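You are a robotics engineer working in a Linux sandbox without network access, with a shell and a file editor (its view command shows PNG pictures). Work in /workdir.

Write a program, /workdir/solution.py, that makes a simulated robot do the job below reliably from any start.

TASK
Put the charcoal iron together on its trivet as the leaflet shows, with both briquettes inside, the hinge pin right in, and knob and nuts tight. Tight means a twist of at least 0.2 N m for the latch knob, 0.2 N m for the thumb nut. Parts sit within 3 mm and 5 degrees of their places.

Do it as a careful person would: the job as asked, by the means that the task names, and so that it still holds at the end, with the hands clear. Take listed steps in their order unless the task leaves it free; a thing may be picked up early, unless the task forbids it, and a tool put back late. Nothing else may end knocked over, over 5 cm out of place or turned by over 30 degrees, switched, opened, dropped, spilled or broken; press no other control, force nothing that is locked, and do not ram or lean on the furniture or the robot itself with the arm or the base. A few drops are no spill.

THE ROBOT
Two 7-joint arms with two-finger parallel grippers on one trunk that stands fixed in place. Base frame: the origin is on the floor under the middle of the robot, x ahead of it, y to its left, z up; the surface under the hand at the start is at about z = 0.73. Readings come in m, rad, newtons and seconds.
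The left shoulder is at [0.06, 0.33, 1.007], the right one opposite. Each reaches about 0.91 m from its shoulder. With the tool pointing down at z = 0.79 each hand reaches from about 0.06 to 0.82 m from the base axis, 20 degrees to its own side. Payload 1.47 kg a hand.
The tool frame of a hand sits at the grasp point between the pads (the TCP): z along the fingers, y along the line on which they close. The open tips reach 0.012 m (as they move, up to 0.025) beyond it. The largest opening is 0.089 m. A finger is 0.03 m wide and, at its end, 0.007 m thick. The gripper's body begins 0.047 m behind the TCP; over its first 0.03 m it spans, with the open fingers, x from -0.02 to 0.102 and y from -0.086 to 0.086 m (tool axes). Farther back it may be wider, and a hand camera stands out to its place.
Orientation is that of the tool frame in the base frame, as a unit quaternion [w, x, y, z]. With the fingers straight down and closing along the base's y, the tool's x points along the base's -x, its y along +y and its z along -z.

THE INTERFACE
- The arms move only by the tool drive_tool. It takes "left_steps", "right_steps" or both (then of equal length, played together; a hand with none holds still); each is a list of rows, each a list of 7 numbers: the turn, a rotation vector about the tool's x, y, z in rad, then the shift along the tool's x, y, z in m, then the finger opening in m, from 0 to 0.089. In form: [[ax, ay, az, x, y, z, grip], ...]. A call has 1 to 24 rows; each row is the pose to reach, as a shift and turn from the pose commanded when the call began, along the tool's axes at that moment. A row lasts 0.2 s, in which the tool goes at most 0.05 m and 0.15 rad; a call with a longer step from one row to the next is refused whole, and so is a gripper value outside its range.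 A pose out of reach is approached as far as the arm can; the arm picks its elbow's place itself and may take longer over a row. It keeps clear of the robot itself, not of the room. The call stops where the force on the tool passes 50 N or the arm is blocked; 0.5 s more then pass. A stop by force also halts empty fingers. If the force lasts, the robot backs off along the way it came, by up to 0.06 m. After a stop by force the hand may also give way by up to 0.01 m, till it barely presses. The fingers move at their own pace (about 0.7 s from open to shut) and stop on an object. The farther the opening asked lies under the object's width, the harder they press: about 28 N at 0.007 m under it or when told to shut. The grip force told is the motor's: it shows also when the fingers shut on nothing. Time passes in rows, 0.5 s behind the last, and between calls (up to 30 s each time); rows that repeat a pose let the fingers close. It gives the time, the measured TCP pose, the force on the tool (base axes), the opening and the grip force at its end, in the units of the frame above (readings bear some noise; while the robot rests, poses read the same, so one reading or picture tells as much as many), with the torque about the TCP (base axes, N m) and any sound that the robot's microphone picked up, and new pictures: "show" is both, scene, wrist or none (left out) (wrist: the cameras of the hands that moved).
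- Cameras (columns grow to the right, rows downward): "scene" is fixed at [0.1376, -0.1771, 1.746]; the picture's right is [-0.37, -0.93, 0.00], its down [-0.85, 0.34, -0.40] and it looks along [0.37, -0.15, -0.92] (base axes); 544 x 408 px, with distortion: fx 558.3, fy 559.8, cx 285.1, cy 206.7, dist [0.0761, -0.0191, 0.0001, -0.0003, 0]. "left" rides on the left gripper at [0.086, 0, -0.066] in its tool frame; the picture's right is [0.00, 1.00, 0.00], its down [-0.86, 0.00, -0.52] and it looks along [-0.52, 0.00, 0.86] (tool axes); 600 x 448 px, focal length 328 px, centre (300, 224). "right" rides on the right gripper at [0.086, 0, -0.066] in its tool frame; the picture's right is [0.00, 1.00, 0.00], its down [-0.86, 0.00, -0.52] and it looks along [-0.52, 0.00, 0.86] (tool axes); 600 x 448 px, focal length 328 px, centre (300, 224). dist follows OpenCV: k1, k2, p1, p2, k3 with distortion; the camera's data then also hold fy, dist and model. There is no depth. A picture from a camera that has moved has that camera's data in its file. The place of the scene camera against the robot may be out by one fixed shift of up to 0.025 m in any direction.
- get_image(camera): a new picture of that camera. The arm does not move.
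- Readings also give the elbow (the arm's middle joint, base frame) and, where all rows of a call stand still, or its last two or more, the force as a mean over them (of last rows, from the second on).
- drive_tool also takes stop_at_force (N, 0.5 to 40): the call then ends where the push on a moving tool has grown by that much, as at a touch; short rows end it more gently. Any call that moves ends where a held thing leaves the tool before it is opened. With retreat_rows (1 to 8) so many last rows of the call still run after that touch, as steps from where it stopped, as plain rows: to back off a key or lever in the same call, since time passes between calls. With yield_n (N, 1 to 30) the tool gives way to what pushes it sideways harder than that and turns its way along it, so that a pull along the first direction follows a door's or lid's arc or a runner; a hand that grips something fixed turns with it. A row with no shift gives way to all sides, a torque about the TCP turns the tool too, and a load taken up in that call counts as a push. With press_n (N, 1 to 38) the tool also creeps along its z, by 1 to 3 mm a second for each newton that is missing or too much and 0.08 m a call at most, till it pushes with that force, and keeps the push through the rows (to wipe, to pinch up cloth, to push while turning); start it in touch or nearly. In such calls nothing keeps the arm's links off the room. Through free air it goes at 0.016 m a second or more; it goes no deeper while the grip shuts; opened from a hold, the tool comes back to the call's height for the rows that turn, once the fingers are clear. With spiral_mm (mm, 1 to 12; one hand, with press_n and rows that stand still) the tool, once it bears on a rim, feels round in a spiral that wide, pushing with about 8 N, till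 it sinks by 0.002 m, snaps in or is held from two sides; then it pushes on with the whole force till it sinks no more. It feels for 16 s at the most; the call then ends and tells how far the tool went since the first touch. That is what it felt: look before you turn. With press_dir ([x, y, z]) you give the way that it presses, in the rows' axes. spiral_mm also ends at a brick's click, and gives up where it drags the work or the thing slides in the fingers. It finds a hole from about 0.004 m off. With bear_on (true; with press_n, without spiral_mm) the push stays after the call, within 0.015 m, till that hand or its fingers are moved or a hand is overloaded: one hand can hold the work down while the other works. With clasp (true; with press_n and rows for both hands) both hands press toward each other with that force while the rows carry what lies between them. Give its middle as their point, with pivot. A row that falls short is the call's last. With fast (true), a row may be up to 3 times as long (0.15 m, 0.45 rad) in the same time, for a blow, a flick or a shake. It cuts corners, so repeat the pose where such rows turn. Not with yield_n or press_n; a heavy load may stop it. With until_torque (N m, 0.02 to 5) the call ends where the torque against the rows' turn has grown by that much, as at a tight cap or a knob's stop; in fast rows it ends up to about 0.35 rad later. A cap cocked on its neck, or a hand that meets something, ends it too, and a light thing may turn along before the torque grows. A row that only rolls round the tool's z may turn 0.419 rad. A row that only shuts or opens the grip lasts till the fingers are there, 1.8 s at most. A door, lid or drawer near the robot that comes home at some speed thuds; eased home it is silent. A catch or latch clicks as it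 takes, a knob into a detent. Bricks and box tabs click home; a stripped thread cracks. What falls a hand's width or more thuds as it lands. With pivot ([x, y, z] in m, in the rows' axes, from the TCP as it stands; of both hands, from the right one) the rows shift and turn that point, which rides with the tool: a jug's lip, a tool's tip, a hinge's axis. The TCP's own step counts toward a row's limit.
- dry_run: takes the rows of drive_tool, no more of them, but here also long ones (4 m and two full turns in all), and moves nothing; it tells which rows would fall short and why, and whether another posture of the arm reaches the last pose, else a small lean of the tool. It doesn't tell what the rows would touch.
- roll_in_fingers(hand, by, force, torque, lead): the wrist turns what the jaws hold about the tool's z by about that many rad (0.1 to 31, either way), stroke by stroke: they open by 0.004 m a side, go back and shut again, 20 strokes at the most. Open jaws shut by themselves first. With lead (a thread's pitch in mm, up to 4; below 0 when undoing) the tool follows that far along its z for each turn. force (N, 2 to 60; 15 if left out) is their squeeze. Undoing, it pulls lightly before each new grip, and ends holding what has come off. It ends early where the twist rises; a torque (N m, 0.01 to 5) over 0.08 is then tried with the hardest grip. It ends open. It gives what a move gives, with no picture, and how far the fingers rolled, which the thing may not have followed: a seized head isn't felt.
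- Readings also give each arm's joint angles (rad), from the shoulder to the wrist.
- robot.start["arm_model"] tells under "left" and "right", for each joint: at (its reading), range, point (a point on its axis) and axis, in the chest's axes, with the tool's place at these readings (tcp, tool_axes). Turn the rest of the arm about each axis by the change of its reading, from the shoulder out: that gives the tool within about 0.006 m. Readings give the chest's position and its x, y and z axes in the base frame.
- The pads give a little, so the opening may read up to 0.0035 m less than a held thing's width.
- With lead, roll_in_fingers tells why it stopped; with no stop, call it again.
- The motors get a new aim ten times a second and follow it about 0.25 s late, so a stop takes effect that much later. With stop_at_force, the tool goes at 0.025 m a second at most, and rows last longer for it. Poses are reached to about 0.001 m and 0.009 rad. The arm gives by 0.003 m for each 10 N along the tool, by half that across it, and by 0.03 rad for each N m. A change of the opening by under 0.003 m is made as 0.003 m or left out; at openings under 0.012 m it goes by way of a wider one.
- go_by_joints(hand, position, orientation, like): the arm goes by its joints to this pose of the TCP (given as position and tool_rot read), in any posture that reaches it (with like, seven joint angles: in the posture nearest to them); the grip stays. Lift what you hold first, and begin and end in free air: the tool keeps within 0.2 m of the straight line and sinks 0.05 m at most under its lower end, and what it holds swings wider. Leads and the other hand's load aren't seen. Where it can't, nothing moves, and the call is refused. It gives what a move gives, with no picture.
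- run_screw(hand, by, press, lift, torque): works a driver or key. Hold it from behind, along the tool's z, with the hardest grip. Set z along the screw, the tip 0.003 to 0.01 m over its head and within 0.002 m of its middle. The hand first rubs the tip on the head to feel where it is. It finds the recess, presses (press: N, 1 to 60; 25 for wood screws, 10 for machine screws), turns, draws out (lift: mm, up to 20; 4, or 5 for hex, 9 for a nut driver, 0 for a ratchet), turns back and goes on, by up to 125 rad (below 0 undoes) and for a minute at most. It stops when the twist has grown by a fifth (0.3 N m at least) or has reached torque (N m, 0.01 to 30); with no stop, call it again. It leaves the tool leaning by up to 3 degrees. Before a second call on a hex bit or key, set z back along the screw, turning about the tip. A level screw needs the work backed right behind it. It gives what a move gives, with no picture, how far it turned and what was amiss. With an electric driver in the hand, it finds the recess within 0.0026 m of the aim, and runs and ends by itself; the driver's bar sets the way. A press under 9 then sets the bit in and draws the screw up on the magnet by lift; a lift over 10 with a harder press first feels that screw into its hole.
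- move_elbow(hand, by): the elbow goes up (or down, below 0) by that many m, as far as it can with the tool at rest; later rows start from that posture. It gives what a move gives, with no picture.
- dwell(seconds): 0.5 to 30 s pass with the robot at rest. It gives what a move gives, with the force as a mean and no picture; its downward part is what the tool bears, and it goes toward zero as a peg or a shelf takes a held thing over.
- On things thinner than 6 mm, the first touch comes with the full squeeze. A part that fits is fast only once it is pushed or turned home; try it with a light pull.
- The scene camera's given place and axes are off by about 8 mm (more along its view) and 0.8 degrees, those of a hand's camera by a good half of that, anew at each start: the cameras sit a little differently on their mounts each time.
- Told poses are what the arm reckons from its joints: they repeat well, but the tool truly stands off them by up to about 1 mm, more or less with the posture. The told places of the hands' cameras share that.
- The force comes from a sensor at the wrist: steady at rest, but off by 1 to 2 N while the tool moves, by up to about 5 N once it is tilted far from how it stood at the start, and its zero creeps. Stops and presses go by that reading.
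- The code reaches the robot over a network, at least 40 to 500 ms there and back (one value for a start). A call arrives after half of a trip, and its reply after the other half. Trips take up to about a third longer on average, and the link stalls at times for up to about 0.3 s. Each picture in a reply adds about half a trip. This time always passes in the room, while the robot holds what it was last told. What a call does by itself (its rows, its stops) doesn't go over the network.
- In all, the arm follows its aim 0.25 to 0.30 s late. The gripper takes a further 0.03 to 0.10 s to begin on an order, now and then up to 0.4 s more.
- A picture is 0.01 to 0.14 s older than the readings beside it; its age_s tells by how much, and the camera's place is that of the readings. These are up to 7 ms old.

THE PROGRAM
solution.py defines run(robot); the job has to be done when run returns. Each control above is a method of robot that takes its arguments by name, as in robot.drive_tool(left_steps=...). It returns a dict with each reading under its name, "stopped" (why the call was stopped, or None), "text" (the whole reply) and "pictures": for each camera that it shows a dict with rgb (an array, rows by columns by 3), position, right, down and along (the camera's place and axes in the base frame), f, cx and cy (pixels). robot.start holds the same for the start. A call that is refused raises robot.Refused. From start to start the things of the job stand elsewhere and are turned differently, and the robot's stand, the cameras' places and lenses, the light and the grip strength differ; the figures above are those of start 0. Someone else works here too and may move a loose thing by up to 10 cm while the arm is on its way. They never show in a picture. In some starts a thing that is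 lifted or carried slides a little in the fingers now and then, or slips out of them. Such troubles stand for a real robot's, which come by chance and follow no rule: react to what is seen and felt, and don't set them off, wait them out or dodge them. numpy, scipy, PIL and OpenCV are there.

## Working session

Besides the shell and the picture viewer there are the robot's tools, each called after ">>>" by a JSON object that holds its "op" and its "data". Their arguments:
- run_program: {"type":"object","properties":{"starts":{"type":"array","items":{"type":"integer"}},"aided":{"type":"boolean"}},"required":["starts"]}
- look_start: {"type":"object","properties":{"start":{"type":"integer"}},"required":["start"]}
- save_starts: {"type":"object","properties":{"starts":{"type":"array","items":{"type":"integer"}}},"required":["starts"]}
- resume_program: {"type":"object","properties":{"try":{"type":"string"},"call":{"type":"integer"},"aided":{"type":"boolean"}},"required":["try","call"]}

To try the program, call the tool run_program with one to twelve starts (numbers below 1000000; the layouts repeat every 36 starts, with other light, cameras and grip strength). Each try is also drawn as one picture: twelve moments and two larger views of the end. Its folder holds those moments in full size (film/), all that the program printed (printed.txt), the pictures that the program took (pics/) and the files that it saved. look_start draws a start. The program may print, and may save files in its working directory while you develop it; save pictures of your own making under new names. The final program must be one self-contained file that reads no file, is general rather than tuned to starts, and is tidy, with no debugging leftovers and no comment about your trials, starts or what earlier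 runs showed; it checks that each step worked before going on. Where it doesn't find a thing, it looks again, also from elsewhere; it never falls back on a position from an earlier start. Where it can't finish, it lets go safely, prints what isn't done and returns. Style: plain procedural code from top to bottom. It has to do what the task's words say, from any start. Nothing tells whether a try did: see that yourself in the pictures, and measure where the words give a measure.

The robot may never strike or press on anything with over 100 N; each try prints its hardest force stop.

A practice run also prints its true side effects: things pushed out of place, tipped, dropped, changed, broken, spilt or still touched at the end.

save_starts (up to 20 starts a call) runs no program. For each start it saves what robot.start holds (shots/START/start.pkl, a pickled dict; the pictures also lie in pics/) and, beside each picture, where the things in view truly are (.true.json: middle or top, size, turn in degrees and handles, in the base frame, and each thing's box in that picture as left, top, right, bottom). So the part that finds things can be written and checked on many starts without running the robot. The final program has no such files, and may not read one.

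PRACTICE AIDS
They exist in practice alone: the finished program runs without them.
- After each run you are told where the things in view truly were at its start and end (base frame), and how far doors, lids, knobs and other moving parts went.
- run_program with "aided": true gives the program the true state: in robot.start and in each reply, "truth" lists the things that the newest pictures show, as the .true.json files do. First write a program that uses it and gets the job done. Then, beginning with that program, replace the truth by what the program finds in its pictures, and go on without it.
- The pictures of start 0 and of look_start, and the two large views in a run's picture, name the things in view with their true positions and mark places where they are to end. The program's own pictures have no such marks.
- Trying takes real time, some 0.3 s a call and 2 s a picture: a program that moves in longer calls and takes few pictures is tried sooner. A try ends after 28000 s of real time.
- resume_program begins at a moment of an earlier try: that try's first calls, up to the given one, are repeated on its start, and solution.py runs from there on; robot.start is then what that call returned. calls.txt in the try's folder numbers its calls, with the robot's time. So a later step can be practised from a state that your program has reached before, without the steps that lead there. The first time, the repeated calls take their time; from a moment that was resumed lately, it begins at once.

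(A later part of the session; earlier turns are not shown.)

```bash
cd /workdir; for s in 18 19 21 23; do echo == $s; awk '/==== 8/,0' runs/042_start$s/trace.txt | grep -vE "ELBOW|let_go|plan_grip" | cut -c1-200; done
```

```text
== 18
 429   869 carry_out ==== 8 handle
 431   874 sight -> [ 275.2 -498.3  729.3] y152.5 t0.0 s0.94 
 433   877 sight -> [ 274.5 -498.   728.9] y152.5 t0.0 s0.94 
 435   881 sight -> [ 275.3 -498.4  729.4] y152.4 t0.0 s1.01 
 439   890 pick_up -> w27.9 hold [ 0.3  0.  31.6] lean 0.0 side 0.0
 440   891 measure_hold -> [ 0.  0. 32.] lean 0.1 side 0.0 s0.85 
 444   899 measure_hold -> [ 0.1  0.1 32. ] lean 0.4 side 0.0 s0.72 
 444   899 sight_iron -> lid [ 411.2 -304.8  811.7] y-91.0 t0.0 s0.72 
 447   904 sight_iron -> lid [ 411.  -304.9  811.8] y-91.0 t0.0 s0.72 
 447   904 measure_hold -> [ 0.1 -0.  31.8] lean 0.7 side 0.0 s0.76 
 450   911 work_in -> short 0.0 calls 3 moved [ 0.2 -0.4 -7.6]
 452   917 work_in -> short 0.0 calls 2 moved [  0.9  -1.1 -33.1]
 454   920 feel -> 5.5 F [-0.4  0.6 -0.5]
 454   920 lower -> 0.4
 456   922 carry_out ==== 9 nut
 458   929 sight -> [ 433.6 -608.7  736.6] y-1.9 t0.0 s1.08 
 460   932 sight -> [ 433.5 -608.5  736.7] y-1.5 t0.0 s1.22 
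 462   937 sight -> [ 433.4 -608.5  736.5] y-1.5 t0.0 s0.95 
 466   945 pick_up -> w26.4 hold [-0.   0.  27.9] lean 0.0 side 0.0
 467   946 measure_hold -> [-1.5  0.1 29.5] lean 0.3 side 0.0 s1.03 
 472   957 measure_hold -> [-1.3  0.1 29.4] lean 0.8 side 0.0 s0.84 
 472   957 sight_iron -> lid [ 410.8 -305.5  812.1] y-91.1 t0.0 s0.54 
 475   961 sight_iron -> lid [ 411.  -304.6  811.9] y-91.0 t0.0 s0.60 
 475   961 measure_hold -> [-1.5  0.1 29.5] lean 0.7 side 0.0 s0.82 
 541  1071 work_in -> short 0.9 calls 66 moved [ 2.  -1.5 -4.1]
 542  1072 measure_hold -> [-1.8  0.2 29.3] lean 0.3 side 0.0 s0.86 
 546  1078 measure_hold -> [-1.7  0.1 29.1] lean 0.1 side 0.0 s0.80 
 546  1078 sight_iron -> lid [ 411.1 -303.1  812.2] y-90.9 t0.0 s0.57 
 549  1083 sight_iron -> lid [ 411.  -303.2  812.2] y-90.9 t0.0 s0.60 
 549  1083 measure_hold -> [-1.7  0.2 29.2] lean 0.2 side 0.0 s0.80 
 615  1195 work_in -> short 1.5 calls 66 moved [ 1.9 -1.5 -3.5]
 616  1196 measure_hold -> [-1.9  0.1 29.1] lean -0.1 side 0.0 s0.76 
 620  1202 measure_hold -> [-1.8  0.1 29. ] lean -0.2 side 0.0 s0.76 
 620  1202 sight_iron -> lid [ 411.  -303.2  811.5] y-91.0 t0.0 s0.55 
 623  1207 sight_iron -> lid [ 411.1 -304.9  811.3] y-91.0 t0.0 s0.61 
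 623  1207 measure_hold -> [-1.9  0.1 29.1] lean -0.0 side 0.0 s0.73 
 689  1315 work_in -> short 1.5 calls 66 moved [ 1.8 -1.2 -2.6]
 690  1316 measure_hold -> [-2.   0.2 29.1] lean -0.3 side 0.0 s0.67 
 694  1322 measure_hold -> [-1.9  0.2 28.9] lean -0.5 side 0.0 s0.75 
 694  1322 sight_iron -> lid [ 411.3 -304.8  811.5] y-90.9 t0.0 s0.55 
 697  1327 sight_iron -> lid [ 411.  -304.8  811.6] y-90.9 t0.0 s0.59 
 697  1327 measure_hold -> [ 0.4  0.2 26.7] lean 0.2 side 0.0 s0.78 
 701  1334 measure_hold -> [ 0.4  0.1 26.7] lean 0.1 side 0.0 s0.83 
 701  1334 sight_iron -> lid [ 411.1 -303.4  811.6] y-90.9 t0.0 s0.56 
 704  1338 sight_iron -> lid [ 410.9 -304.8  811.6] y-90.8 t0.0 s0.60 
 704  1338 measure_hold -> [ 0.5  0.2 26.7] lean 0.2 side 0.0 s0.82 
 706  1345 work_in -> short 0.0 calls 2 moved [ 0.3 -0.  -7.4]
 708  1349 feel -> 3.8 F [-0.8  1.1  0.4]
 765  1468 turn_home -> yaw 108 rest -0.01: 0.18 0.21 0.20 0.28
 780  1491 turn_home -> yaw 192 rest -0.01: 0.18 0.21 0.20 0.28 0.23 0.23 0.22 0.21 0.15 0.16 0.10 0.05 0.07 0.17 0.19 0.34
 782  1495 carry_out ==== 10 nut
 785  1503 sight -> [ 384.5 -559.5  736.5] y0.2 t0.0 s1.38 
 787  1506 sight -> [ 384.7 -559.6  736.4] y0.5 t0.0 s1.24 
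 789  1511 sight -> [ 384.6 -559.6  736.3] y0.3 t0.0 s1.12 
 793  1519 pick_up -> w26.4 hold [-0.4  0.  29.8] lean 0.0 side 0.0
 794  1520 measure_hold -> [-0.3 -0.  30.1] lean 0.7 side -0.0 s0.92 
 799  1531 measure_hold -> [-0.3 -0.  30.1] lean 1.1 side 0.0 s0.92 
 799  1531 sight_iron -> lid [ 410.9 -305.3  811.2] y-90.7 t0.0 s0.71 
 802  1535 sight_iron -> lid [ 411.5 -304.5  811.8] y-91.0 t0.0 s0.70 
 802  1535 measure_hold -> [-0.2  0.  29.9] lean 0.9 side 0.0 s0.83 
 813  1556 work_in -> short 0.0 calls 11 moved [-0.  -0.8 -7.7]
 815  1561 feel -> 3.3 F [-0.6  0.7  0.5]
 884  1698 turn_home -> yaw 173 rest -0.01: 0.13 0.20 0.28 0.17 0.19 0.13 0.15 0.09 0.07 0.03 0.10 0.17 0.31
 887  1704 END cpu 88
== 19
 475   831 carry_out ==== 8 handle
 478   837 sight -> [ 359.6 -373.2  729.2] y152.9 t0.0 s1.01 
 480   839 sight -> [ 360.  -373.2  729.4] y152.9 t0.0 s0.84 
 482   843 sight -> [ 360.  -373.2  729.3] y152.9 t0.0 s0.91 
 486   850 pick_up -> w28.0 hold [ 0.2  0.  31.8] lean 0.0 side 0.0
 487   851 measure_hold -> [-0.8  0.1 33.2] lean -0.8 side -0.0 s0.91 
 492   860 measure_hold -> [-0.8  0.1 33.3] lean -0.7 side -0.0 s0.86 
 492   860 sight_iron -> lid [ 511.3 -156.2  812.1] y-91.1 t0.0 s0.69 
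 495   863 sight_iron -> lid [ 511.  -155.8  811.7] y-90.7 t0.0 s0.74 
 495   863 measure_hold -> [-0.9  0.1 33.5] lean -0.8 side -0.0 s0.88 
 498   870 work_in -> short 0.0 calls 3 moved [-0.2  0.2 -7.8]
 500   875 work_in -> short 0.0 calls 2 moved [  0.8   0.2 -34.4]
 502   878 feel -> 4.3 F [-1.  -0.2  1.5]
 502   878 lower -> -0.9
 504   880 carry_out ==== 9 nut
 508   888 sight -> [ 525.3 -476.7  737.3] y-3.4 t4.6 s1.21 
 510   891 sight -> [ 524.7 -477.2  736.7] y-3.4 t0.0 s1.11 
 512   895 sight -> [ 524.7 -477.3  736.6] y-3.2 t0.0 s0.87 
 516   903 pick_up -> w26.4 hold [-0.8 -0.  27.8] lean 0.0 side 0.0
 517   904 measure_hold -> [-0.6 -0.1 28. ] lean 0.9 side -0.0 s0.84 
 524   914 measure_hold -> [-0.6 -0.  28. ] lean 1.1 side -0.0 s0.82 
 524   914 sight_iron -> lid [ 511.  -156.   811.4] y-90.7 t0.0 s0.58 
 527   918 sight_iron -> lid [ 510.8 -157.   811.4] y-90.8 t0.0 s0.58 
 527   918 measure_hold -> [-0.6  0.  28. ] lean 0.9 side -0.0 s0.73 
 529   924 work_in -> short 0.0 calls 2 moved [-0.4  0.2 -6.8]
 531   928 feel -> 3.6 F [-0.7  0.1  0.8]
 600  1051 turn_home -> yaw 187 rest -0.01: 0.23 0.27 0.21 0.25 0.19 0.20 0.14 0.12 0.14 0.06 0.05 0.16 0.31
 602  1054 carry_out ==== 10 nut
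 606  1062 sight -> [ 534.4 -420.3  736.8] y-4.3 t0.0 s0.89 
 608  1064 sight -> [ 534.5 -420.6  736.6] y-4.4 t0.0 s0.91 
 610  1068 sight -> [ 534.5 -420.6  736.6] y-4.6 t0.0 s0.67 
 614  1076 pick_up -> w26.4 hold [-0.5  0.  29.5] lean 0.0 side 0.0
 615  1077 measure_hold -> [ 0.6  0.  28.8] lean 3.3 side 0.1 s0.87 
 621  1085 measure_hold -> [ 0.4  0.  28.9] lean 3.2 side 0.1 s0.88 
 621  1085 sight_iron -> lid [ 510.6 -156.7  811.9] y-90.4 t0.0 s0.73 
 624  1089 sight_iron -> lid [ 510.  -157.1  811.7] y-90.4 t0.0 s0.67 
 624  1089 measure_hold -> [ 0.5  0.1 28.9] lean 3.3 side 0.1 s0.86 
 690  1176 work_in -> short 4.0 calls 66 moved [ 0.7 -3.8 -1.1]
 691  1176 measure_hold -> [ 0.2  0.1 29. ] lean 3.9 side 0.1 s0.93 
 691  1176 set_down start
 696  1189 feel -> 6.8 F [-1.3  0.4  0.9]
 701  1199 sight -> [ 625.  -317.   728.7] y-0.1 t0.0 s1.34 
 704  1202 sight -> [ 625.1 -316.5  728.8] y-0.4 t0.0 s1.20 
 704  1202 reconsider -> [ 625.1 -316.5  728.8] y-0.4 t0.0 s1.20 
 706  1209 sight -> [ 625.1 -316.4  728.8] y-0.7 t0.0 s0.78 
 710  1217 pick_up -> w25.9 hold [ 0.1  0.  27.9] lean 0.0 side 0.0
 711  1218 measure_hold -> [-0.  0. 28.] lean 1.0 side 0.0 s0.92 
 716  1225 measure_hold -> [-0.2  0.  28.1] lean 1.2 side 0.0 s0.92 
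 716  1225 sight_iron -> lid [ 510.5 -156.6  811.9] y-90.5 t0.0 s0.70 
 719  1229 sight_iron -> lid [ 510.5 -156.6  811.9] y-90.5 t0.0 s0.72 
 719  1229 measure_hold -> [-0.1 -0.  28. ] lean 1.0 side 0.0 s0.86 
 721  1235 work_in -> short 0.0 calls 2 moved [ 0.7  0.5 -7.3]
 723  1239 feel -> 2.9 F [-1.1  0.3  0.5]
 780  1345 turn_home -> yaw 109 rest -0.01: 0.20 0.23 0.23 0.30
 800  1372 turn_home -> yaw 177 rest -0.01: 0.20 0.23 0.23 0.30 0.18 0.17 0.16 0.12 0.12 0.07 0.02 0.10 0.10 0.16 0.27 0.20 0.06 0.21 0.18 0.07 0.10
 803  1377 END cpu 85
== 21
 411   789 carry_out ==== 8 handle
 414   796 sight -> [ 328.5 -623.7  727.7] y43.3 t0.0 s0.74 
 416   799 sight -> [ 329.5 -623.3  728.5] y43.1 t0.0 s0.75 
 418   803 sight -> [ 329.6 -623.2  728.5] y43.2 t0.0 s0.66 
 422   811 pick_up -> w27.9 hold [-0.2 -0.  31.9] lean 0.0 side 0.0
 423   812 measure_hold -> [-0.7  0.2 34.6] lean 0.2 side -0.0 s0.59 
 429   824 measure_hold -> [-4.6  0.2 39.9] lean -0.1 side 0.0 s0.68 
 429   824 sight_iron -> lid [ 461.  -253.5  811.7] y-90.5 t0.0 s0.42 
 432   828 sight_iron -> lid [ 460.8 -253.3  811.5] y-90.4 t0.0 s0.43 
 432   828 measure_hold -> [-4.7  0.2 39.9] lean -0.3 side 0.0 s0.66 
 433   829 measure_hold -> [-4.6  0.2 39.9] lean -0.2 side 0.0 s0.63 
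 433   829 set_down start
 438   844 feel -> 4.1 F [-0.5  0.   0.6]
 443   853 sight -> [ 519.1 -103.9  728.4] y-29.8 t0.0 s0.76 
 445   855 sight -> [ 518.8 -104.1  728.2] y-29.7 t0.0 s0.74 
 445   855 reconsider -> [ 518.8 -104.1  728.2] y-29.7 t0.0 s0.76 
 447   860 sight -> [ 518.8 -104.1  728.2] y-29.6 t0.0 s0.65 
 449   863 sight -> [ 518.7 -104.1  728.2] y-29.6 t0.0 s0.66 
 449   863 reconsider -> [ 518.7 -104.1  728.2] y-29.6 t0.0 s0.72 
 451   870 sight -> [ 518.7 -104.2  728. ] y-29.6 t0.0 s0.52 
 455   878 pick_up -> w27.9 hold [-0.  -0.  31.5] lean 0.0 side 0.0
 456   879 measure_hold -> [ 0.9 -0.  31.2] lean -0.6 side 0.0 s0.63 
 461   888 measure_hold -> [-3.3  0.2 35.8] lean -0.5 side 0.0 s0.65 
 461   888 sight_iron -> lid [ 460.9 -253.4  811.4] y-90.4 t0.0 s0.43 
 464   893 sight_iron -> lid [ 460.9 -253.4  811.3] y-90.3 t0.0 s0.43 
 464   893 measure_hold -> [-3.4  0.2 35.9] lean -0.6 side 0.0 s0.63 
 530   998 work_in -> short 2.2 calls 66 moved [ 1.8 -1.9 -3. ]
 531   998 measure_hold -> [-3.5  0.2 35.8] lean -1.2 side 0.0 s0.65 
 535  1004 measure_hold -> [-3.3  0.2 35.7] lean -1.0 side 0.0 s0.68 
 535  1004 sight_iron -> lid [ 460.9 -253.3  811.4] y-90.5 t0.0 s0.44 
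 538  1009 sight_iron -> lid [ 460.9 -253.4  811.4] y-90.4 t0.0 s0.44 
 538  1009 measure_hold -> [-3.5  0.2 35.8] lean -1.1 side 0.0 s0.58 
 604  1111 work_in -> short 2.5 calls 66 moved [ 1.7 -2.7 -3.1]
 605  1112 measure_hold -> [-3.5  0.2 35.7] lean -1.3 side 0.0 s0.65 
 609  1118 measure_hold -> [-3.2  0.2 35.5] lean -1.0 side 0.0 s0.64 
 609  1118 sight_iron -> lid [ 461.  -253.2  811.4] y-90.5 t0.0 s0.41 
 612  1122 sight_iron -> lid [ 460.9 -253.2  811.4] y-90.4 t0.0 s0.42 
 612  1122 measure_hold -> [-3.5  0.2 35.7] lean -1.2 side 0.0 s0.61 
 674  1223 work_in -> short 0.0 calls 62 moved [-0.7  2.2 -7.8]
 676  1228 work_in -> short 0.0 calls 2 moved [  0.5  -0.1 -36.1]
 678  1231 lower -> -2.6
 680  1234 carry_out ==== 9 nut
 683  1241 sight -> [ 570.5 -588.1  728.3] y105.7 t0.0 s1.13 
 685  1244 sight -> [ 570.7 -588.   728.1] y106.1 t0.0 s1.13 
 689  1253 sight -> [ 570.7 -588.1  728.4] y105.8 t0.0 s0.68 
 691  1256 sight -> [ 570.8 -588.   728.2] y105.8 t0.0 s0.55 
 693  1260 sight SETBACK it isn't where it was
 693  1260 search for nut
 706  1280 search -> nut [ 567.8 -643.4  728.2] y-1.8 t0.0 s1.00  lacking: 
 709  1289 sight -> [ 566.9 -641.5  730.7] y-1.1 t6.7 s1.02 
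 712  1293 sight -> [ 567.7 -643.2  728.1] y-1.0 t0.0 s0.74 
 712  1293 reconsider -> [ 568.2 -644.5  727.9] y-0.3 t6.7 s0.90 
 715  1301 sight -> [ 568.  -644.3  728.2] y-0.5 t5.9 s1.02 
 718  1304 sight -> [ 568.  -644.1  728.5] y-0.3 t5.5 s1.04 
 718  1304 reconsider -> [ 568.  -644.1  728.5] y-0.3 t5.5 s0.99 
 720  1312 sight -> [ 568.  -644.1  728.4] y-0.8 t5.4 s0.77 
 724  1320 pick_up -> w26.8 hold [ 0.4  0.  30.1] lean 0.0 side 0.0
 725  1321 measure_hold -> [ 0.6  0.1 29.8] lean 4.1 side 0.1 s0.60 
 725  1321 set_down start
 731  1338 feel -> 6.7 F [-0.2  0.3  0.1]
 738  1352 sight -> [ 590.3 -352.4  728.6] y30.3 t0.0 s1.29 
 741  1356 sight -> [ 590.4 -352.5  728.8] y30.7 t0.0 s1.29 
 741  1356 reconsider -> [ 590.4 -352.5  728.8] y30.7 t0.0 s1.30 
 743  1363 sight -> [ 590.3 -352.5  728.4] y30.7 t0.0 s0.93 
 747  1371 pick_up -> w26.4 hold [ 0.1  0.  27.5] lean 0.0 side -0.0
 748  1372 measure_hold -> [ 0.6  0.1 27.9] lean 0.5 side 0.0 s0.88 
 753  1383 measure_hold -> [ 0.6  0.  28. ] lean 1.0 side 0.0 s0.68 
 753  1383 sight_iron -> lid [ 461.  -251.9  811.2] y-90.6 t0.0 s0.32 
 756  1387 sight_iron -> lid [ 461.  -252.   811.2] y-90.6 t0.0 s0.34 
 756  1387 measure_hold -> [ 0.5  0.1 28.4] lean 2.3 side 0.0 s0.86 
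 782  1431 work_in -> short 0.0 calls 26 moved [ 0.4 -1.9 -7.6]
 784  1435 feel -> 3.4 F [-0.1  0.1  0.4]
 841  1551 turn_home -> yaw 108 rest 0.03: 0.19 0.25 0.23 0.22
 851  1566 turn_home -> yaw 207 rest 0.03: 0.19 0.25 0.23 0.22 0.04 0.10 0.12 0.16 0.26 0.20 0.30
 853  1570 carry_out ==== 10 nut
 856  1578 sight -> [ 469.  -539.4  736.2] y-4.8 t0.0 s1.42 
 858  1580 sight -> [ 468.9 -539.5  736.2] y-4.5 t0.0 s1.37 
 860  1585 sight -> [ 468.8 -539.5  736. ] y-5.0 t0.0 s1.00 
 864  1593 pick_up -> w26.4 hold [-0.4  0.  28. ] lean 0.0 side 0.0
 865  1594 measure_hold -> [-0.7 -0.  28.1] lean 0.2 side -0.0 s1.01 
 870  1603 measure_hold -> [-1.  -0.  28.5] lean 1.1 side 0.0 s0.85 
 870  1603 sight_iron -> lid [ 460.8 -254.1  811.5] y-90.6 t0.0 s0.47 
 873  1607 sight_iron -> lid [ 461.3 -254.3  811.8] y-90.9 t0.0 s0.47 
 873  1607 measure_hold -> [-0.9  0.  28.4] lean 0.9 side 0.0 s0.72 
 875  1614 work_in -> short 0.0 calls 2 moved [-0.1 -0.3 -6.7]
 877  1617 feel -> 2.1 F [-1.  -0.3 -0.3]
 934  1731 turn_home -> yaw 108 rest 0.03: 0.24 0.16 0.29 0.30
 937  1735 END cpu 89
== 23
 415   771 carry_out ==== 8 handle
 418   778 sight -> [ 429.9 -489.6  728.1] y78.0 t0.0 s1.00 
 420   781 sight -> [ 430.1 -488.9  728.5] y78.0 t0.0 s0.99 
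 422   785 sight -> [ 430.2 -489.   728.8] y77.9 t0.0 s0.96 
 426   793 pick_up -> w28.1 hold [-0.  -0.  31.8] lean 0.0 side 0.0
 427   794 measure_hold -> [-1.2  0.1 31.9] lean 0.5 side 0.0 s0.82 
 434   806 measure_hold -> [-0.1  0.1 31.8] lean 0.0 side 0.0 s0.77 
 434   806 sight_iron -> lid [ 561.5 -203.7  812.7] y-91.0 t0.0 s0.68 
 437   810 sight_iron -> lid [ 561.6 -203.4  812.6] y-90.5 t0.0 s0.69 
 437   810 measure_hold -> [-0.  -0.1 31.7] lean 0.0 side 0.0 s0.95 
 440   817 work_in -> short 0.0 calls 3 moved [ 0.2  0.1 -7.7]
 451   833 work_in -> short 0.0 calls 11 moved [  0.3  -1.5 -34.5]
 453   836 feel -> 4.0 F [0.1 0.4 0.8]
 453   836 lower -> -1.0
 455   839 carry_out ==== 9 nut
 459   850 sight -> [ 535.  -458.8  736.7] y-3.5 t0.0 s1.18 
 462   854 sight -> [ 534.8 -459.1  736.5] y-3.2 t0.0 s1.20 
 464   858 sight -> [ 534.9 -459.3  736.2] y-3.5 t0.0 s0.93 
 468   866 pick_up -> w26.0 hold [-0.4 -0.  29.6] lean 0.0 side 0.0
 469   867 measure_hold -> [-0.7  0.  29.8] lean 0.6 side 0.0 s1.07 
 475   877 measure_hold -> [-0.8  0.1 29.9] lean 1.0 side 0.0 s0.95 
 475   877 sight_iron -> lid [ 561.  -201.8  811.9] y-90.8 t0.0 s0.55 
 478   881 sight_iron -> lid [ 561.1 -201.9  811.9] y-90.8 t0.0 s0.57 
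 478   881 measure_hold -> [-0.8  0.1 29.9] lean 1.0 side 0.0 s0.86 
 544   984 work_in -> short 3.3 calls 66 moved [ 2.4 -0.8 -1.2]
 545   985 measure_hold -> [-0.8  0.1 29.8] lean 0.7 side 0.0 s0.95 
 549   991 measure_hold -> [-0.9  0.1 29.8] lean 0.7 side 0.0 s0.94 
 549   991 sight_iron -> lid [ 561.2 -201.9  811.7] y-90.8 t0.0 s0.52 
 552   995 sight_iron -> lid [ 560.8 -203.9  811.2] y-90.7 t0.0 s0.62 
 552   995 measure_hold -> [-0.8  0.1 29.8] lean 0.7 side 0.0 s0.90 
 563  1014 work_in -> short 0.0 calls 11 moved [-0.  -0.9 -7.2]
 565  1018 feel -> 3.6 F [0.8 0.6 0.4]
 622  1130 turn_home -> yaw 108 rest 0.00: 0.19 0.20 0.23 0.22
 636  1150 turn_home -> yaw 191 rest 0.00: 0.19 0.20 0.23 0.22 0.24 0.14 0.15 0.08 0.04 0.06 0.00 0.10 0.21 0.30 0.37
 638  1152 carry_out ==== 10 nut
 641  1159 sight SETBACK it isn't where it was
 641  1159 search for nut
 654  1178 search -> nut [ 590.2 -545.6  736.5] y-3.1 t0.0 s0.97  lacking: 
 656  1185 sight -> [ 589.6 -544.6  736.6] y-3.4 t0.0 s1.49 
 658  1188 sight -> [ 589.7 -544.7  736.6] y-3.7 t0.0 s1.34 
 658  1188 reconsider -> [ 589.7 -544.7  736.6] y-3.7 t0.0 s1.39 
 660  1194 sight -> [ 589.6 -544.8  736.5] y-3.7 t0.0 s1.15 
 664  1202 pick_up -> w26.5 hold [-0.5  0.  28. ] lean 0.0 side -0.0
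 665  1203 measure_hold -> [-0.7  0.  28.2] lean 0.6 side -0.0 s1.08 
 671  1213 measure_hold -> [-0.8  0.1 28.4] lean 1.4 side 0.0 s1.03 
 671  1213 sight_iron -> lid [ 560.4 -203.9  811.1] y-90.4 t0.0 s0.78 
 674  1217 sight_iron -> lid [ 560.2 -203.8  811.1] y-90.3 t0.0 s0.75 
 674  1217 measure_hold -> [-0.7  0.  28.5] lean 2.3 side 0.0 s1.03 
 685  1237 work_in -> short 0.0 calls 11 moved [-0.3 -1.2 -7.1]
 687  1241 feel -> 3.4 F [1.1 1.  0.2]
 764  1380 turn_home -> yaw 152 rest 0.00: 0.13 0.23 0.21 0.23 0.07 0.11 0.14 0.13 -0.04 0.07 0.16 0.28 0.27 0.26 0.19 0.21 0.12 -0.02 0.08 0.04 0.03
 767  1384 END cpu 62
```

View /workdir/runs/042_start18/film.png

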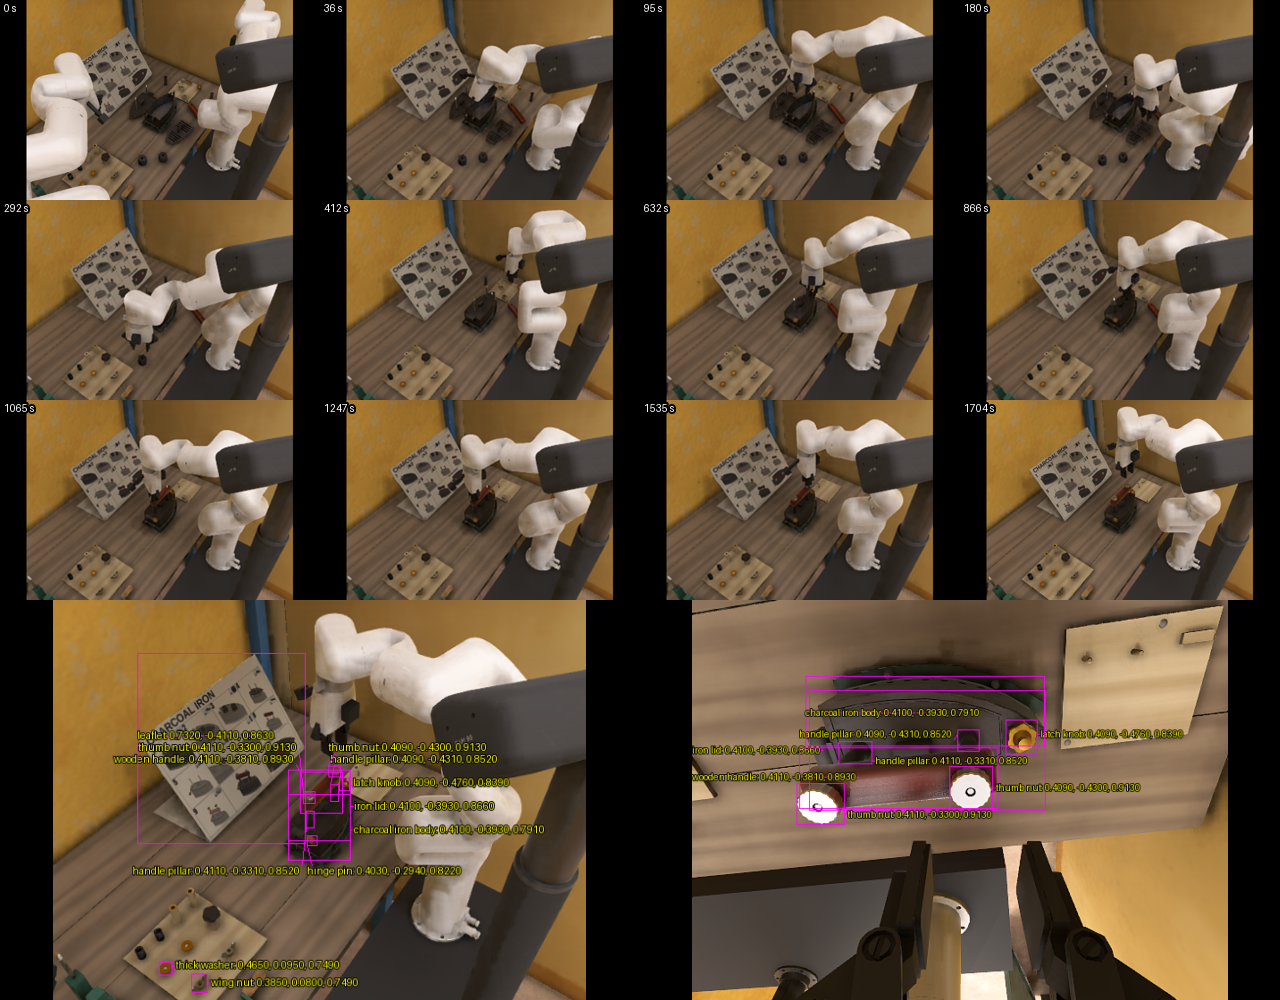

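```bash
cd /workdir && sed -n '476,541p' runs/042_start18/moves.txt | awk '{print}' | cut -d'|' -f1 | sed -E 's/screw_on\/find_hole\///; s/ T \[.*//' | head -70; echo; sed -n '478,565p' runs/042_start23/moves.txt | sed -E 's/screw_on\/find_hole\///; s/ T \[.*//' | awk 'NR%3==0' 
```

```text
476 962.9 work_in/move 2 [ 411.4 -328.   950.2] y238.9 t0.9 F [-0.4  1.  -0.9]
477 966.9 work_in/move 20 [ 411.3 -328.2  945.2] y238.9 t0.9 F [-0.3  1.   0.1]
478 967.9 work_in/shift/move 1 [ 411.3 -327.9  947.7] y238.9 t0.9 F [-0.1  1.7 -1.2]
479 969.2 work_in/move 2 [ 411.4 -327.9  948.2] y238.9 t1.0 F [-0.2  0.8 -1.1]
480 971.9 work_in/move 14 [ 411.5 -328.   945.4] y238.9 t0.9 F [-0.3  1.1 -0.3]
481 972.9 work_in/shift/move 1 [ 411.4 -328.1  947.2] y238.9 t1.0 F [-0.4  1.  -0.8]
482 974.2 work_in/move 2 [ 412.  -327.5  948.1] y238.9 t0.9 F [-0.5  0.8 -0.7]
483 976.8 work_in/move 14 [ 412.3 -327.6  945.2] y238.9 t0.9 F [-0.4  1.1  0. ]
484 977.9 work_in/shift/move 1 [ 412.1 -327.4  947.5] y238.9 t0.9 F [-0.7  0.8 -0.5]
485 979.1 work_in/move 2 [ 411.2 -328.   948. ] y238.9 t1.0 F [-0.2  1.1 -1.1]
486 981.9 work_in/move 14 [ 412.1 -329.   945.3] y238.9 t0.9 F [-0.1  1.1 -0.2]
487 983.0 work_in/shift/move 1 [ 412.  -329.2  947.1] y238.9 t1.0 F [-0.3  1.1 -0.8]
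488 984.2 work_in/move 2 [ 410.9 -327.   947.9] y238.9 t1.0 F [-0.4  1.1 -0.6]
489 986.6 work_in/move 14 [ 410.8 -327.   945. ] y238.9 t1.0 F [-0.6  1.  -0.3]
490 987.6 work_in/shift/move 1 [ 410.8 -327.2  948.1] y238.9 t1.0 F [-0.1  1.3 -0.5]
491 988.8 work_in/move 2 [ 412.6 -327.6  947.9] y238.9 t0.9 F [-0.3  1.2 -0.8]
492 991.4 work_in/move 13 [ 412.5 -327.5  945. ] y238.9 t0.9 F [-0.3  1.1  0.1]
493 992.5 work_in/shift/move 1 [ 412.5 -327.5  947.8] y238.9 t1.0 F [-0.2  1.1 -1. ]
494 993.7 work_in/move 2 [ 410.5 -328.6  947.8] y238.9 t1.0 F [-0.2  1.2 -0.9]
495 996.5 work_in/move 13 [ 410.5 -328.5  945.1] y238.9 t0.9 F [-0.5  1.2 -0.2]
496 997.5 work_in/shift/move 1 [ 410.6 -328.6  947.1] y238.9 t1.0 F [-0.2  1.3 -0.8]
497 998.8 work_in/move 2 [ 411.8 -326.7  948. ] y238.9 t1.0 F [-0.3  0.8 -1. ]
498 1001.4 work_in/move 13 [ 411.5 -326.5  945.2] y238.9 t0.9 F [-0.1  1.1 -0.1]
499 1002.4 work_in/shift/move 1 [ 411.8 -326.6  947.1] y238.9 t1.0 F [-0.1  1.  -0.5]
500 1003.7 work_in/move 2 [ 411.8 -328.8  947.7] y238.9 t0.9 F [-0.3  1.3 -0.7]
501 1006.3 work_in/move 13 [ 412.1 -328.6  945.3] y238.9 t0.9 F [-0.3  1.1  0. ]
502 1007.3 work_in/shift/move 1 [ 412.1 -328.6  947.1] y238.9 t1.0 F [ 0.1  1.  -0.8]
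503 1008.5 work_in/move 2 [ 410.3 -327.8  946.8] y238.9 t1.0 F [-0.1  1.1 -0.9]
504 1011.0 work_in/move 13 [ 410.1 -327.6  945. ] y238.9 t0.9 F [-0.2  1.1  0.3]
505 1012.1 work_in/shift/move 1 [ 410.  -327.8  948. ] y238.9 t1.0 F [-0.6  1.  -0.8]
506 1013.3 work_in/move 2 [ 412.5 -327.   947.6] y238.9 t0.9 F [-0.3  1.4 -0.9]
507 1016.0 work_in/move 13 [ 412.3 -327.1  945. ] y238.9 t0.9 F [-0.3  1.1  0.1]
508 1017.0 work_in/shift/move 1 [ 412.3 -326.9  947.2] y238.9 t0.9 F [-0.7  1.3 -1.1]
509 1018.3 work_in/move 2 [ 411.1 -329.   947.8] y238.9 t1.0 F [ 0.   1.1 -0.7]
510 1020.9 work_in/move 13 [ 411.5 -329.2  944.9] y238.9 t0.9 F [-0.2  1.1  0.3]
511 1022.0 work_in/shift/move 1 [ 411.5 -329.1  947.1] y238.9 t1.0 F [-0.2  1.1 -0.7]
512 1023.2 work_in/move 2 [ 410.3 -326.2  947.9] y238.9 t1.0 F [-0.1  1.1 -0.9]
513 1025.9 work_in/move 13 [ 410.4 -326.3  944.9] y238.9 t0.9 F [0.1 1.3 0.4]
514 1026.9 work_in/shift/move 1 [ 410.2 -326.1  947.4] y238.9 t0.9 F [-0.1  1.3 -0.7]
515 1028.2 work_in/move 2 [ 413.  -328.3  947.7] y238.9 t0.9 F [-0.1  1.3 -0.7]
516 1030.8 work_in/move 13 [ 413.2 -328.4  944.8] y238.9 t0.9 F [-0.2  1.3  0. ]
517 1031.9 work_in/shift/move 1 [ 413.1 -328.6  947.5] y238.9 t0.9 F [-0.8  1.3 -0.4]
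518 1033.1 work_in/move 2 [ 409.7 -328.4  947.6] y238.9 t1.0 F [ 0.   1.1 -0.4]
519 1035.9 work_in/move 13 [ 409.5 -328.4  945.2] y238.9 t0.9 F [-0.3  1.2  0.2]
520 1036.9 work_in/shift/move 1 [ 409.6 -328.4  947. ] y238.9 t1.0 F [-0.1  0.9 -0.4]
521 1038.2 work_in/move 2 [ 412.2 -326.6  946.8] y238.9 t0.9 F [-0.2  1.  -0.5]
522 1040.6 work_in/move 13 [ 412.3 -325.2  944.9] y238.9 t0.9 F [-0.6  1.5  0.2]
523 1041.7 work_in/shift/move 1 [ 411.8 -326.   947. ] y238.9 t1.0 F [-0.2  1.3 -0.6]
524 1042.9 work_in/move 2 [ 411.7 -329.6  947.4] y238.9 t0.9 F [-0.4  1.3 -0.2]
525 1045.7 work_in/move 13 [ 411.9 -329.8  945. ] y238.9 t0.9 F [-0.6  1.3  0.3]
526 1046.7 work_in/shift/move 1 [ 411.9 -329.6  946.8] y238.9 t1.0 F [-0.5  1.4 -0.3]
527 1048.0 work_in/move 2 [ 410.3 -326.9  946.7] y238.9 t0.9 F [-0.2  1.1 -0.2]
528 1050.5 work_in/move 13 [ 410.1 -327.   944.8] y238.9 t1.0 F [-0.2  1.1  0.2]
529 1051.6 work_in/shift/move 1 [ 410.2 -326.7  947.6] y238.9 t1.0 F [-0.4  1.2 -0.4]
530 1052.8 work_in/move 2 [ 413.7 -327.3  947.4] y238.9 t1.0 F [-0.4  1.1 -0.3]
531 1055.6 work_in/move 13 [ 413.8 -327.2  944.7] y238.9 t0.9 F [-0.6  1.2  0.5]
532 1056.6 work_in/shift/move 1 [ 413.2 -327.1  947.7] y238.9 t0.9 F [-0.8  1.2 -0.1]
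533 1057.9 work_in/move 2 [ 410.  -329.6  947.3] y238.9 t1.0 F [-0.4  1.1 -0.3]
534 1061.0 work_in/move 13 [ 410.1 -329.9  943.7] y238.9 t1.0 F [-0.3  1.  -0.3]
535 1062.0 work_in/shift/move 1 [ 410.2 -330.1  946.9] y238.9 t1.0 F [-0.3  1.  -0.3]
536 1063.3 work_in/move 2 [ 411.1 -325.2  946.5] y238.9 t0.9 F [-0.6  1.1 -0.3]
537 1065.5 work_in/move 10 [ 411.2 -325.3  944.8] y238.9 t1.0 F [-0.4  0.7  0.4]
538 1066.5 work_in/shift/move 1 [ 411.  -325.6  946. ] y238.9 t0.9 F [-0.4  1.  -0.2]
539 1067.7 work_in/move 2 [ 413.4 -328.8  946.2] y238.9 t1.0 F [-0.5  1.  -0.5]
540 1069.9 work_in/move 10 [ 413.8 -329.3  944.9] y238.9 t0.9 F [-0.6  1.6  0.5]
541 1071.0 work_in/shift/move 1 [ 413.5 -329.5  945.9] y238.9 t0.9 F [-0.2  1.2 -0.1]

480 885.9 work_in/move 20 [ 561.7 -226.2  946.8] y239.3 t1.3 F [-0.1  0.6  0.6]
483 890.5 work_in/move 17 [ 560.7 -225.8  946.8] y239.3 t1.3 F [-0.1  0.8  0.5]
486 895.2 work_in/move 17 [ 561.7 -225.2  946.7] y239.3 t1.3 F [0.2 0.6 0.4]
489 900.0 work_in/move 17 [ 561.8 -226.3  946.6] y239.3 t1.3 F [-0.1  0.8  0.3]
492 904.9 work_in/move 17 [ 560.7 -225.3  946.7] y239.3 t1.3 F [0.2 0.6 0.4]
495 909.6 work_in/move 17 [ 562.7 -225.   946.7] y239.3 t1.3 F [0.  0.8 0.4]
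498 914.4 work_in/move 17 [ 560.7 -226.   946.9] y239.3 t1.3 F [0.1 0.7 0.4]
501 918.9 work_in/move 17 [ 561.9 -224.   946.8] y239.3 t1.1 F [0.3 1.1 0.2]
504 923.5 work_in/move 17 [ 562.8 -226.2  946.7] y239.3 t1.1 F [0.3 0.6 0.5]
507 928.2 work_in/move 17 [ 560.4 -225.   946.5] y239.3 t1.1 F [0.4 0.7 0.5]
510 933.0 work_in/move 16 [ 563.  -224.4  946.7] y239.3 t1.1 F [-0.1  0.7  0.3]
513 937.7 work_in/move 16 [ 561.6 -226.4  946.9] y239.3 t1.1 F [0.3 0.7 0.6]
516 942.0 work_in/move 16 [ 561.  -223.2  946.7] y239.3 t1.1 F [0.  0.7 0.6]
519 946.5 work_in/move 16 [ 563.9 -225.5  946.5] y239.3 t1.1 F [0.1 1.  0.4]
522 951.3 work_in/move 16 [ 560.2 -225.8  946.7] y239.3 t1.1 F [0.4 1.2 0.8]
525 956.0 work_in/move 16 [ 562.3 -223.6  946.7] y239.3 t1.1 F [0.1 1.  0.6]
528 960.4 work_in/move 16 [ 562.2 -226.5  946.8] y239.3 t1.1 F [0.4 0.7 0.4]
531 964.8 work_in/move 16 [ 560.  -224.1  946.7] y239.3 t1.1 F [0.1 0.7 0.4]
534 969.1 work_in/move 16 [ 563.7 -224.3  946.4] y239.3 t1.1 F [0.2 0.7 0.5]
537 973.8 work_in/move 16 [ 560.6 -227.3  946.6] y239.3 t1.1 F [0.5 1.  0.6]
540 978.5 work_in/move 16 [ 561.1 -222.9  946.6] y239.3 t1.1 F [0.2 0.7 0.7]
543 983.3 work_in/move 16 [ 563.9 -226.5  946.4] y239.3 t1.1 F [0.3 1.  0.3]
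546 987.0 hover/travel 4 [ 608.6 -253.4  961.9] y239.0 t0.7 F [-0.1  0.9 -0.4]
549 990.9 hover/take_view 1 [ 514.  -197.7  961.5] y239.0 t0.7 F [ 0.5  0.8 -0.1]
552 994.9 hover/take_view 1 [ 561.8 -225.8  957.3] y239.2 t0.7 F [0.4 0.9 0.1]
555 1000.1 work_in/shift/move 1 [ 561.3 -227.7  949.2] y239.2 t0.6 F [ 0.4  0.7 -0.3]
558 1004.6 work_in/shift/move 1 [ 560.6 -227.6  948.9] y239.2 t0.7 F [0.4 0.8 0. ]
561 1008.9 work_in/shift/move 1 [ 561.6 -226.9  949.6] y239.2 t0.7 F [ 0.2  0.9 -0.5]
564 1016.4 screw_on/feel/move 17 [ 560.8 -228.9  939.8] y239.2 t0.7 F [ 0.8  0.4 -1.1]
```

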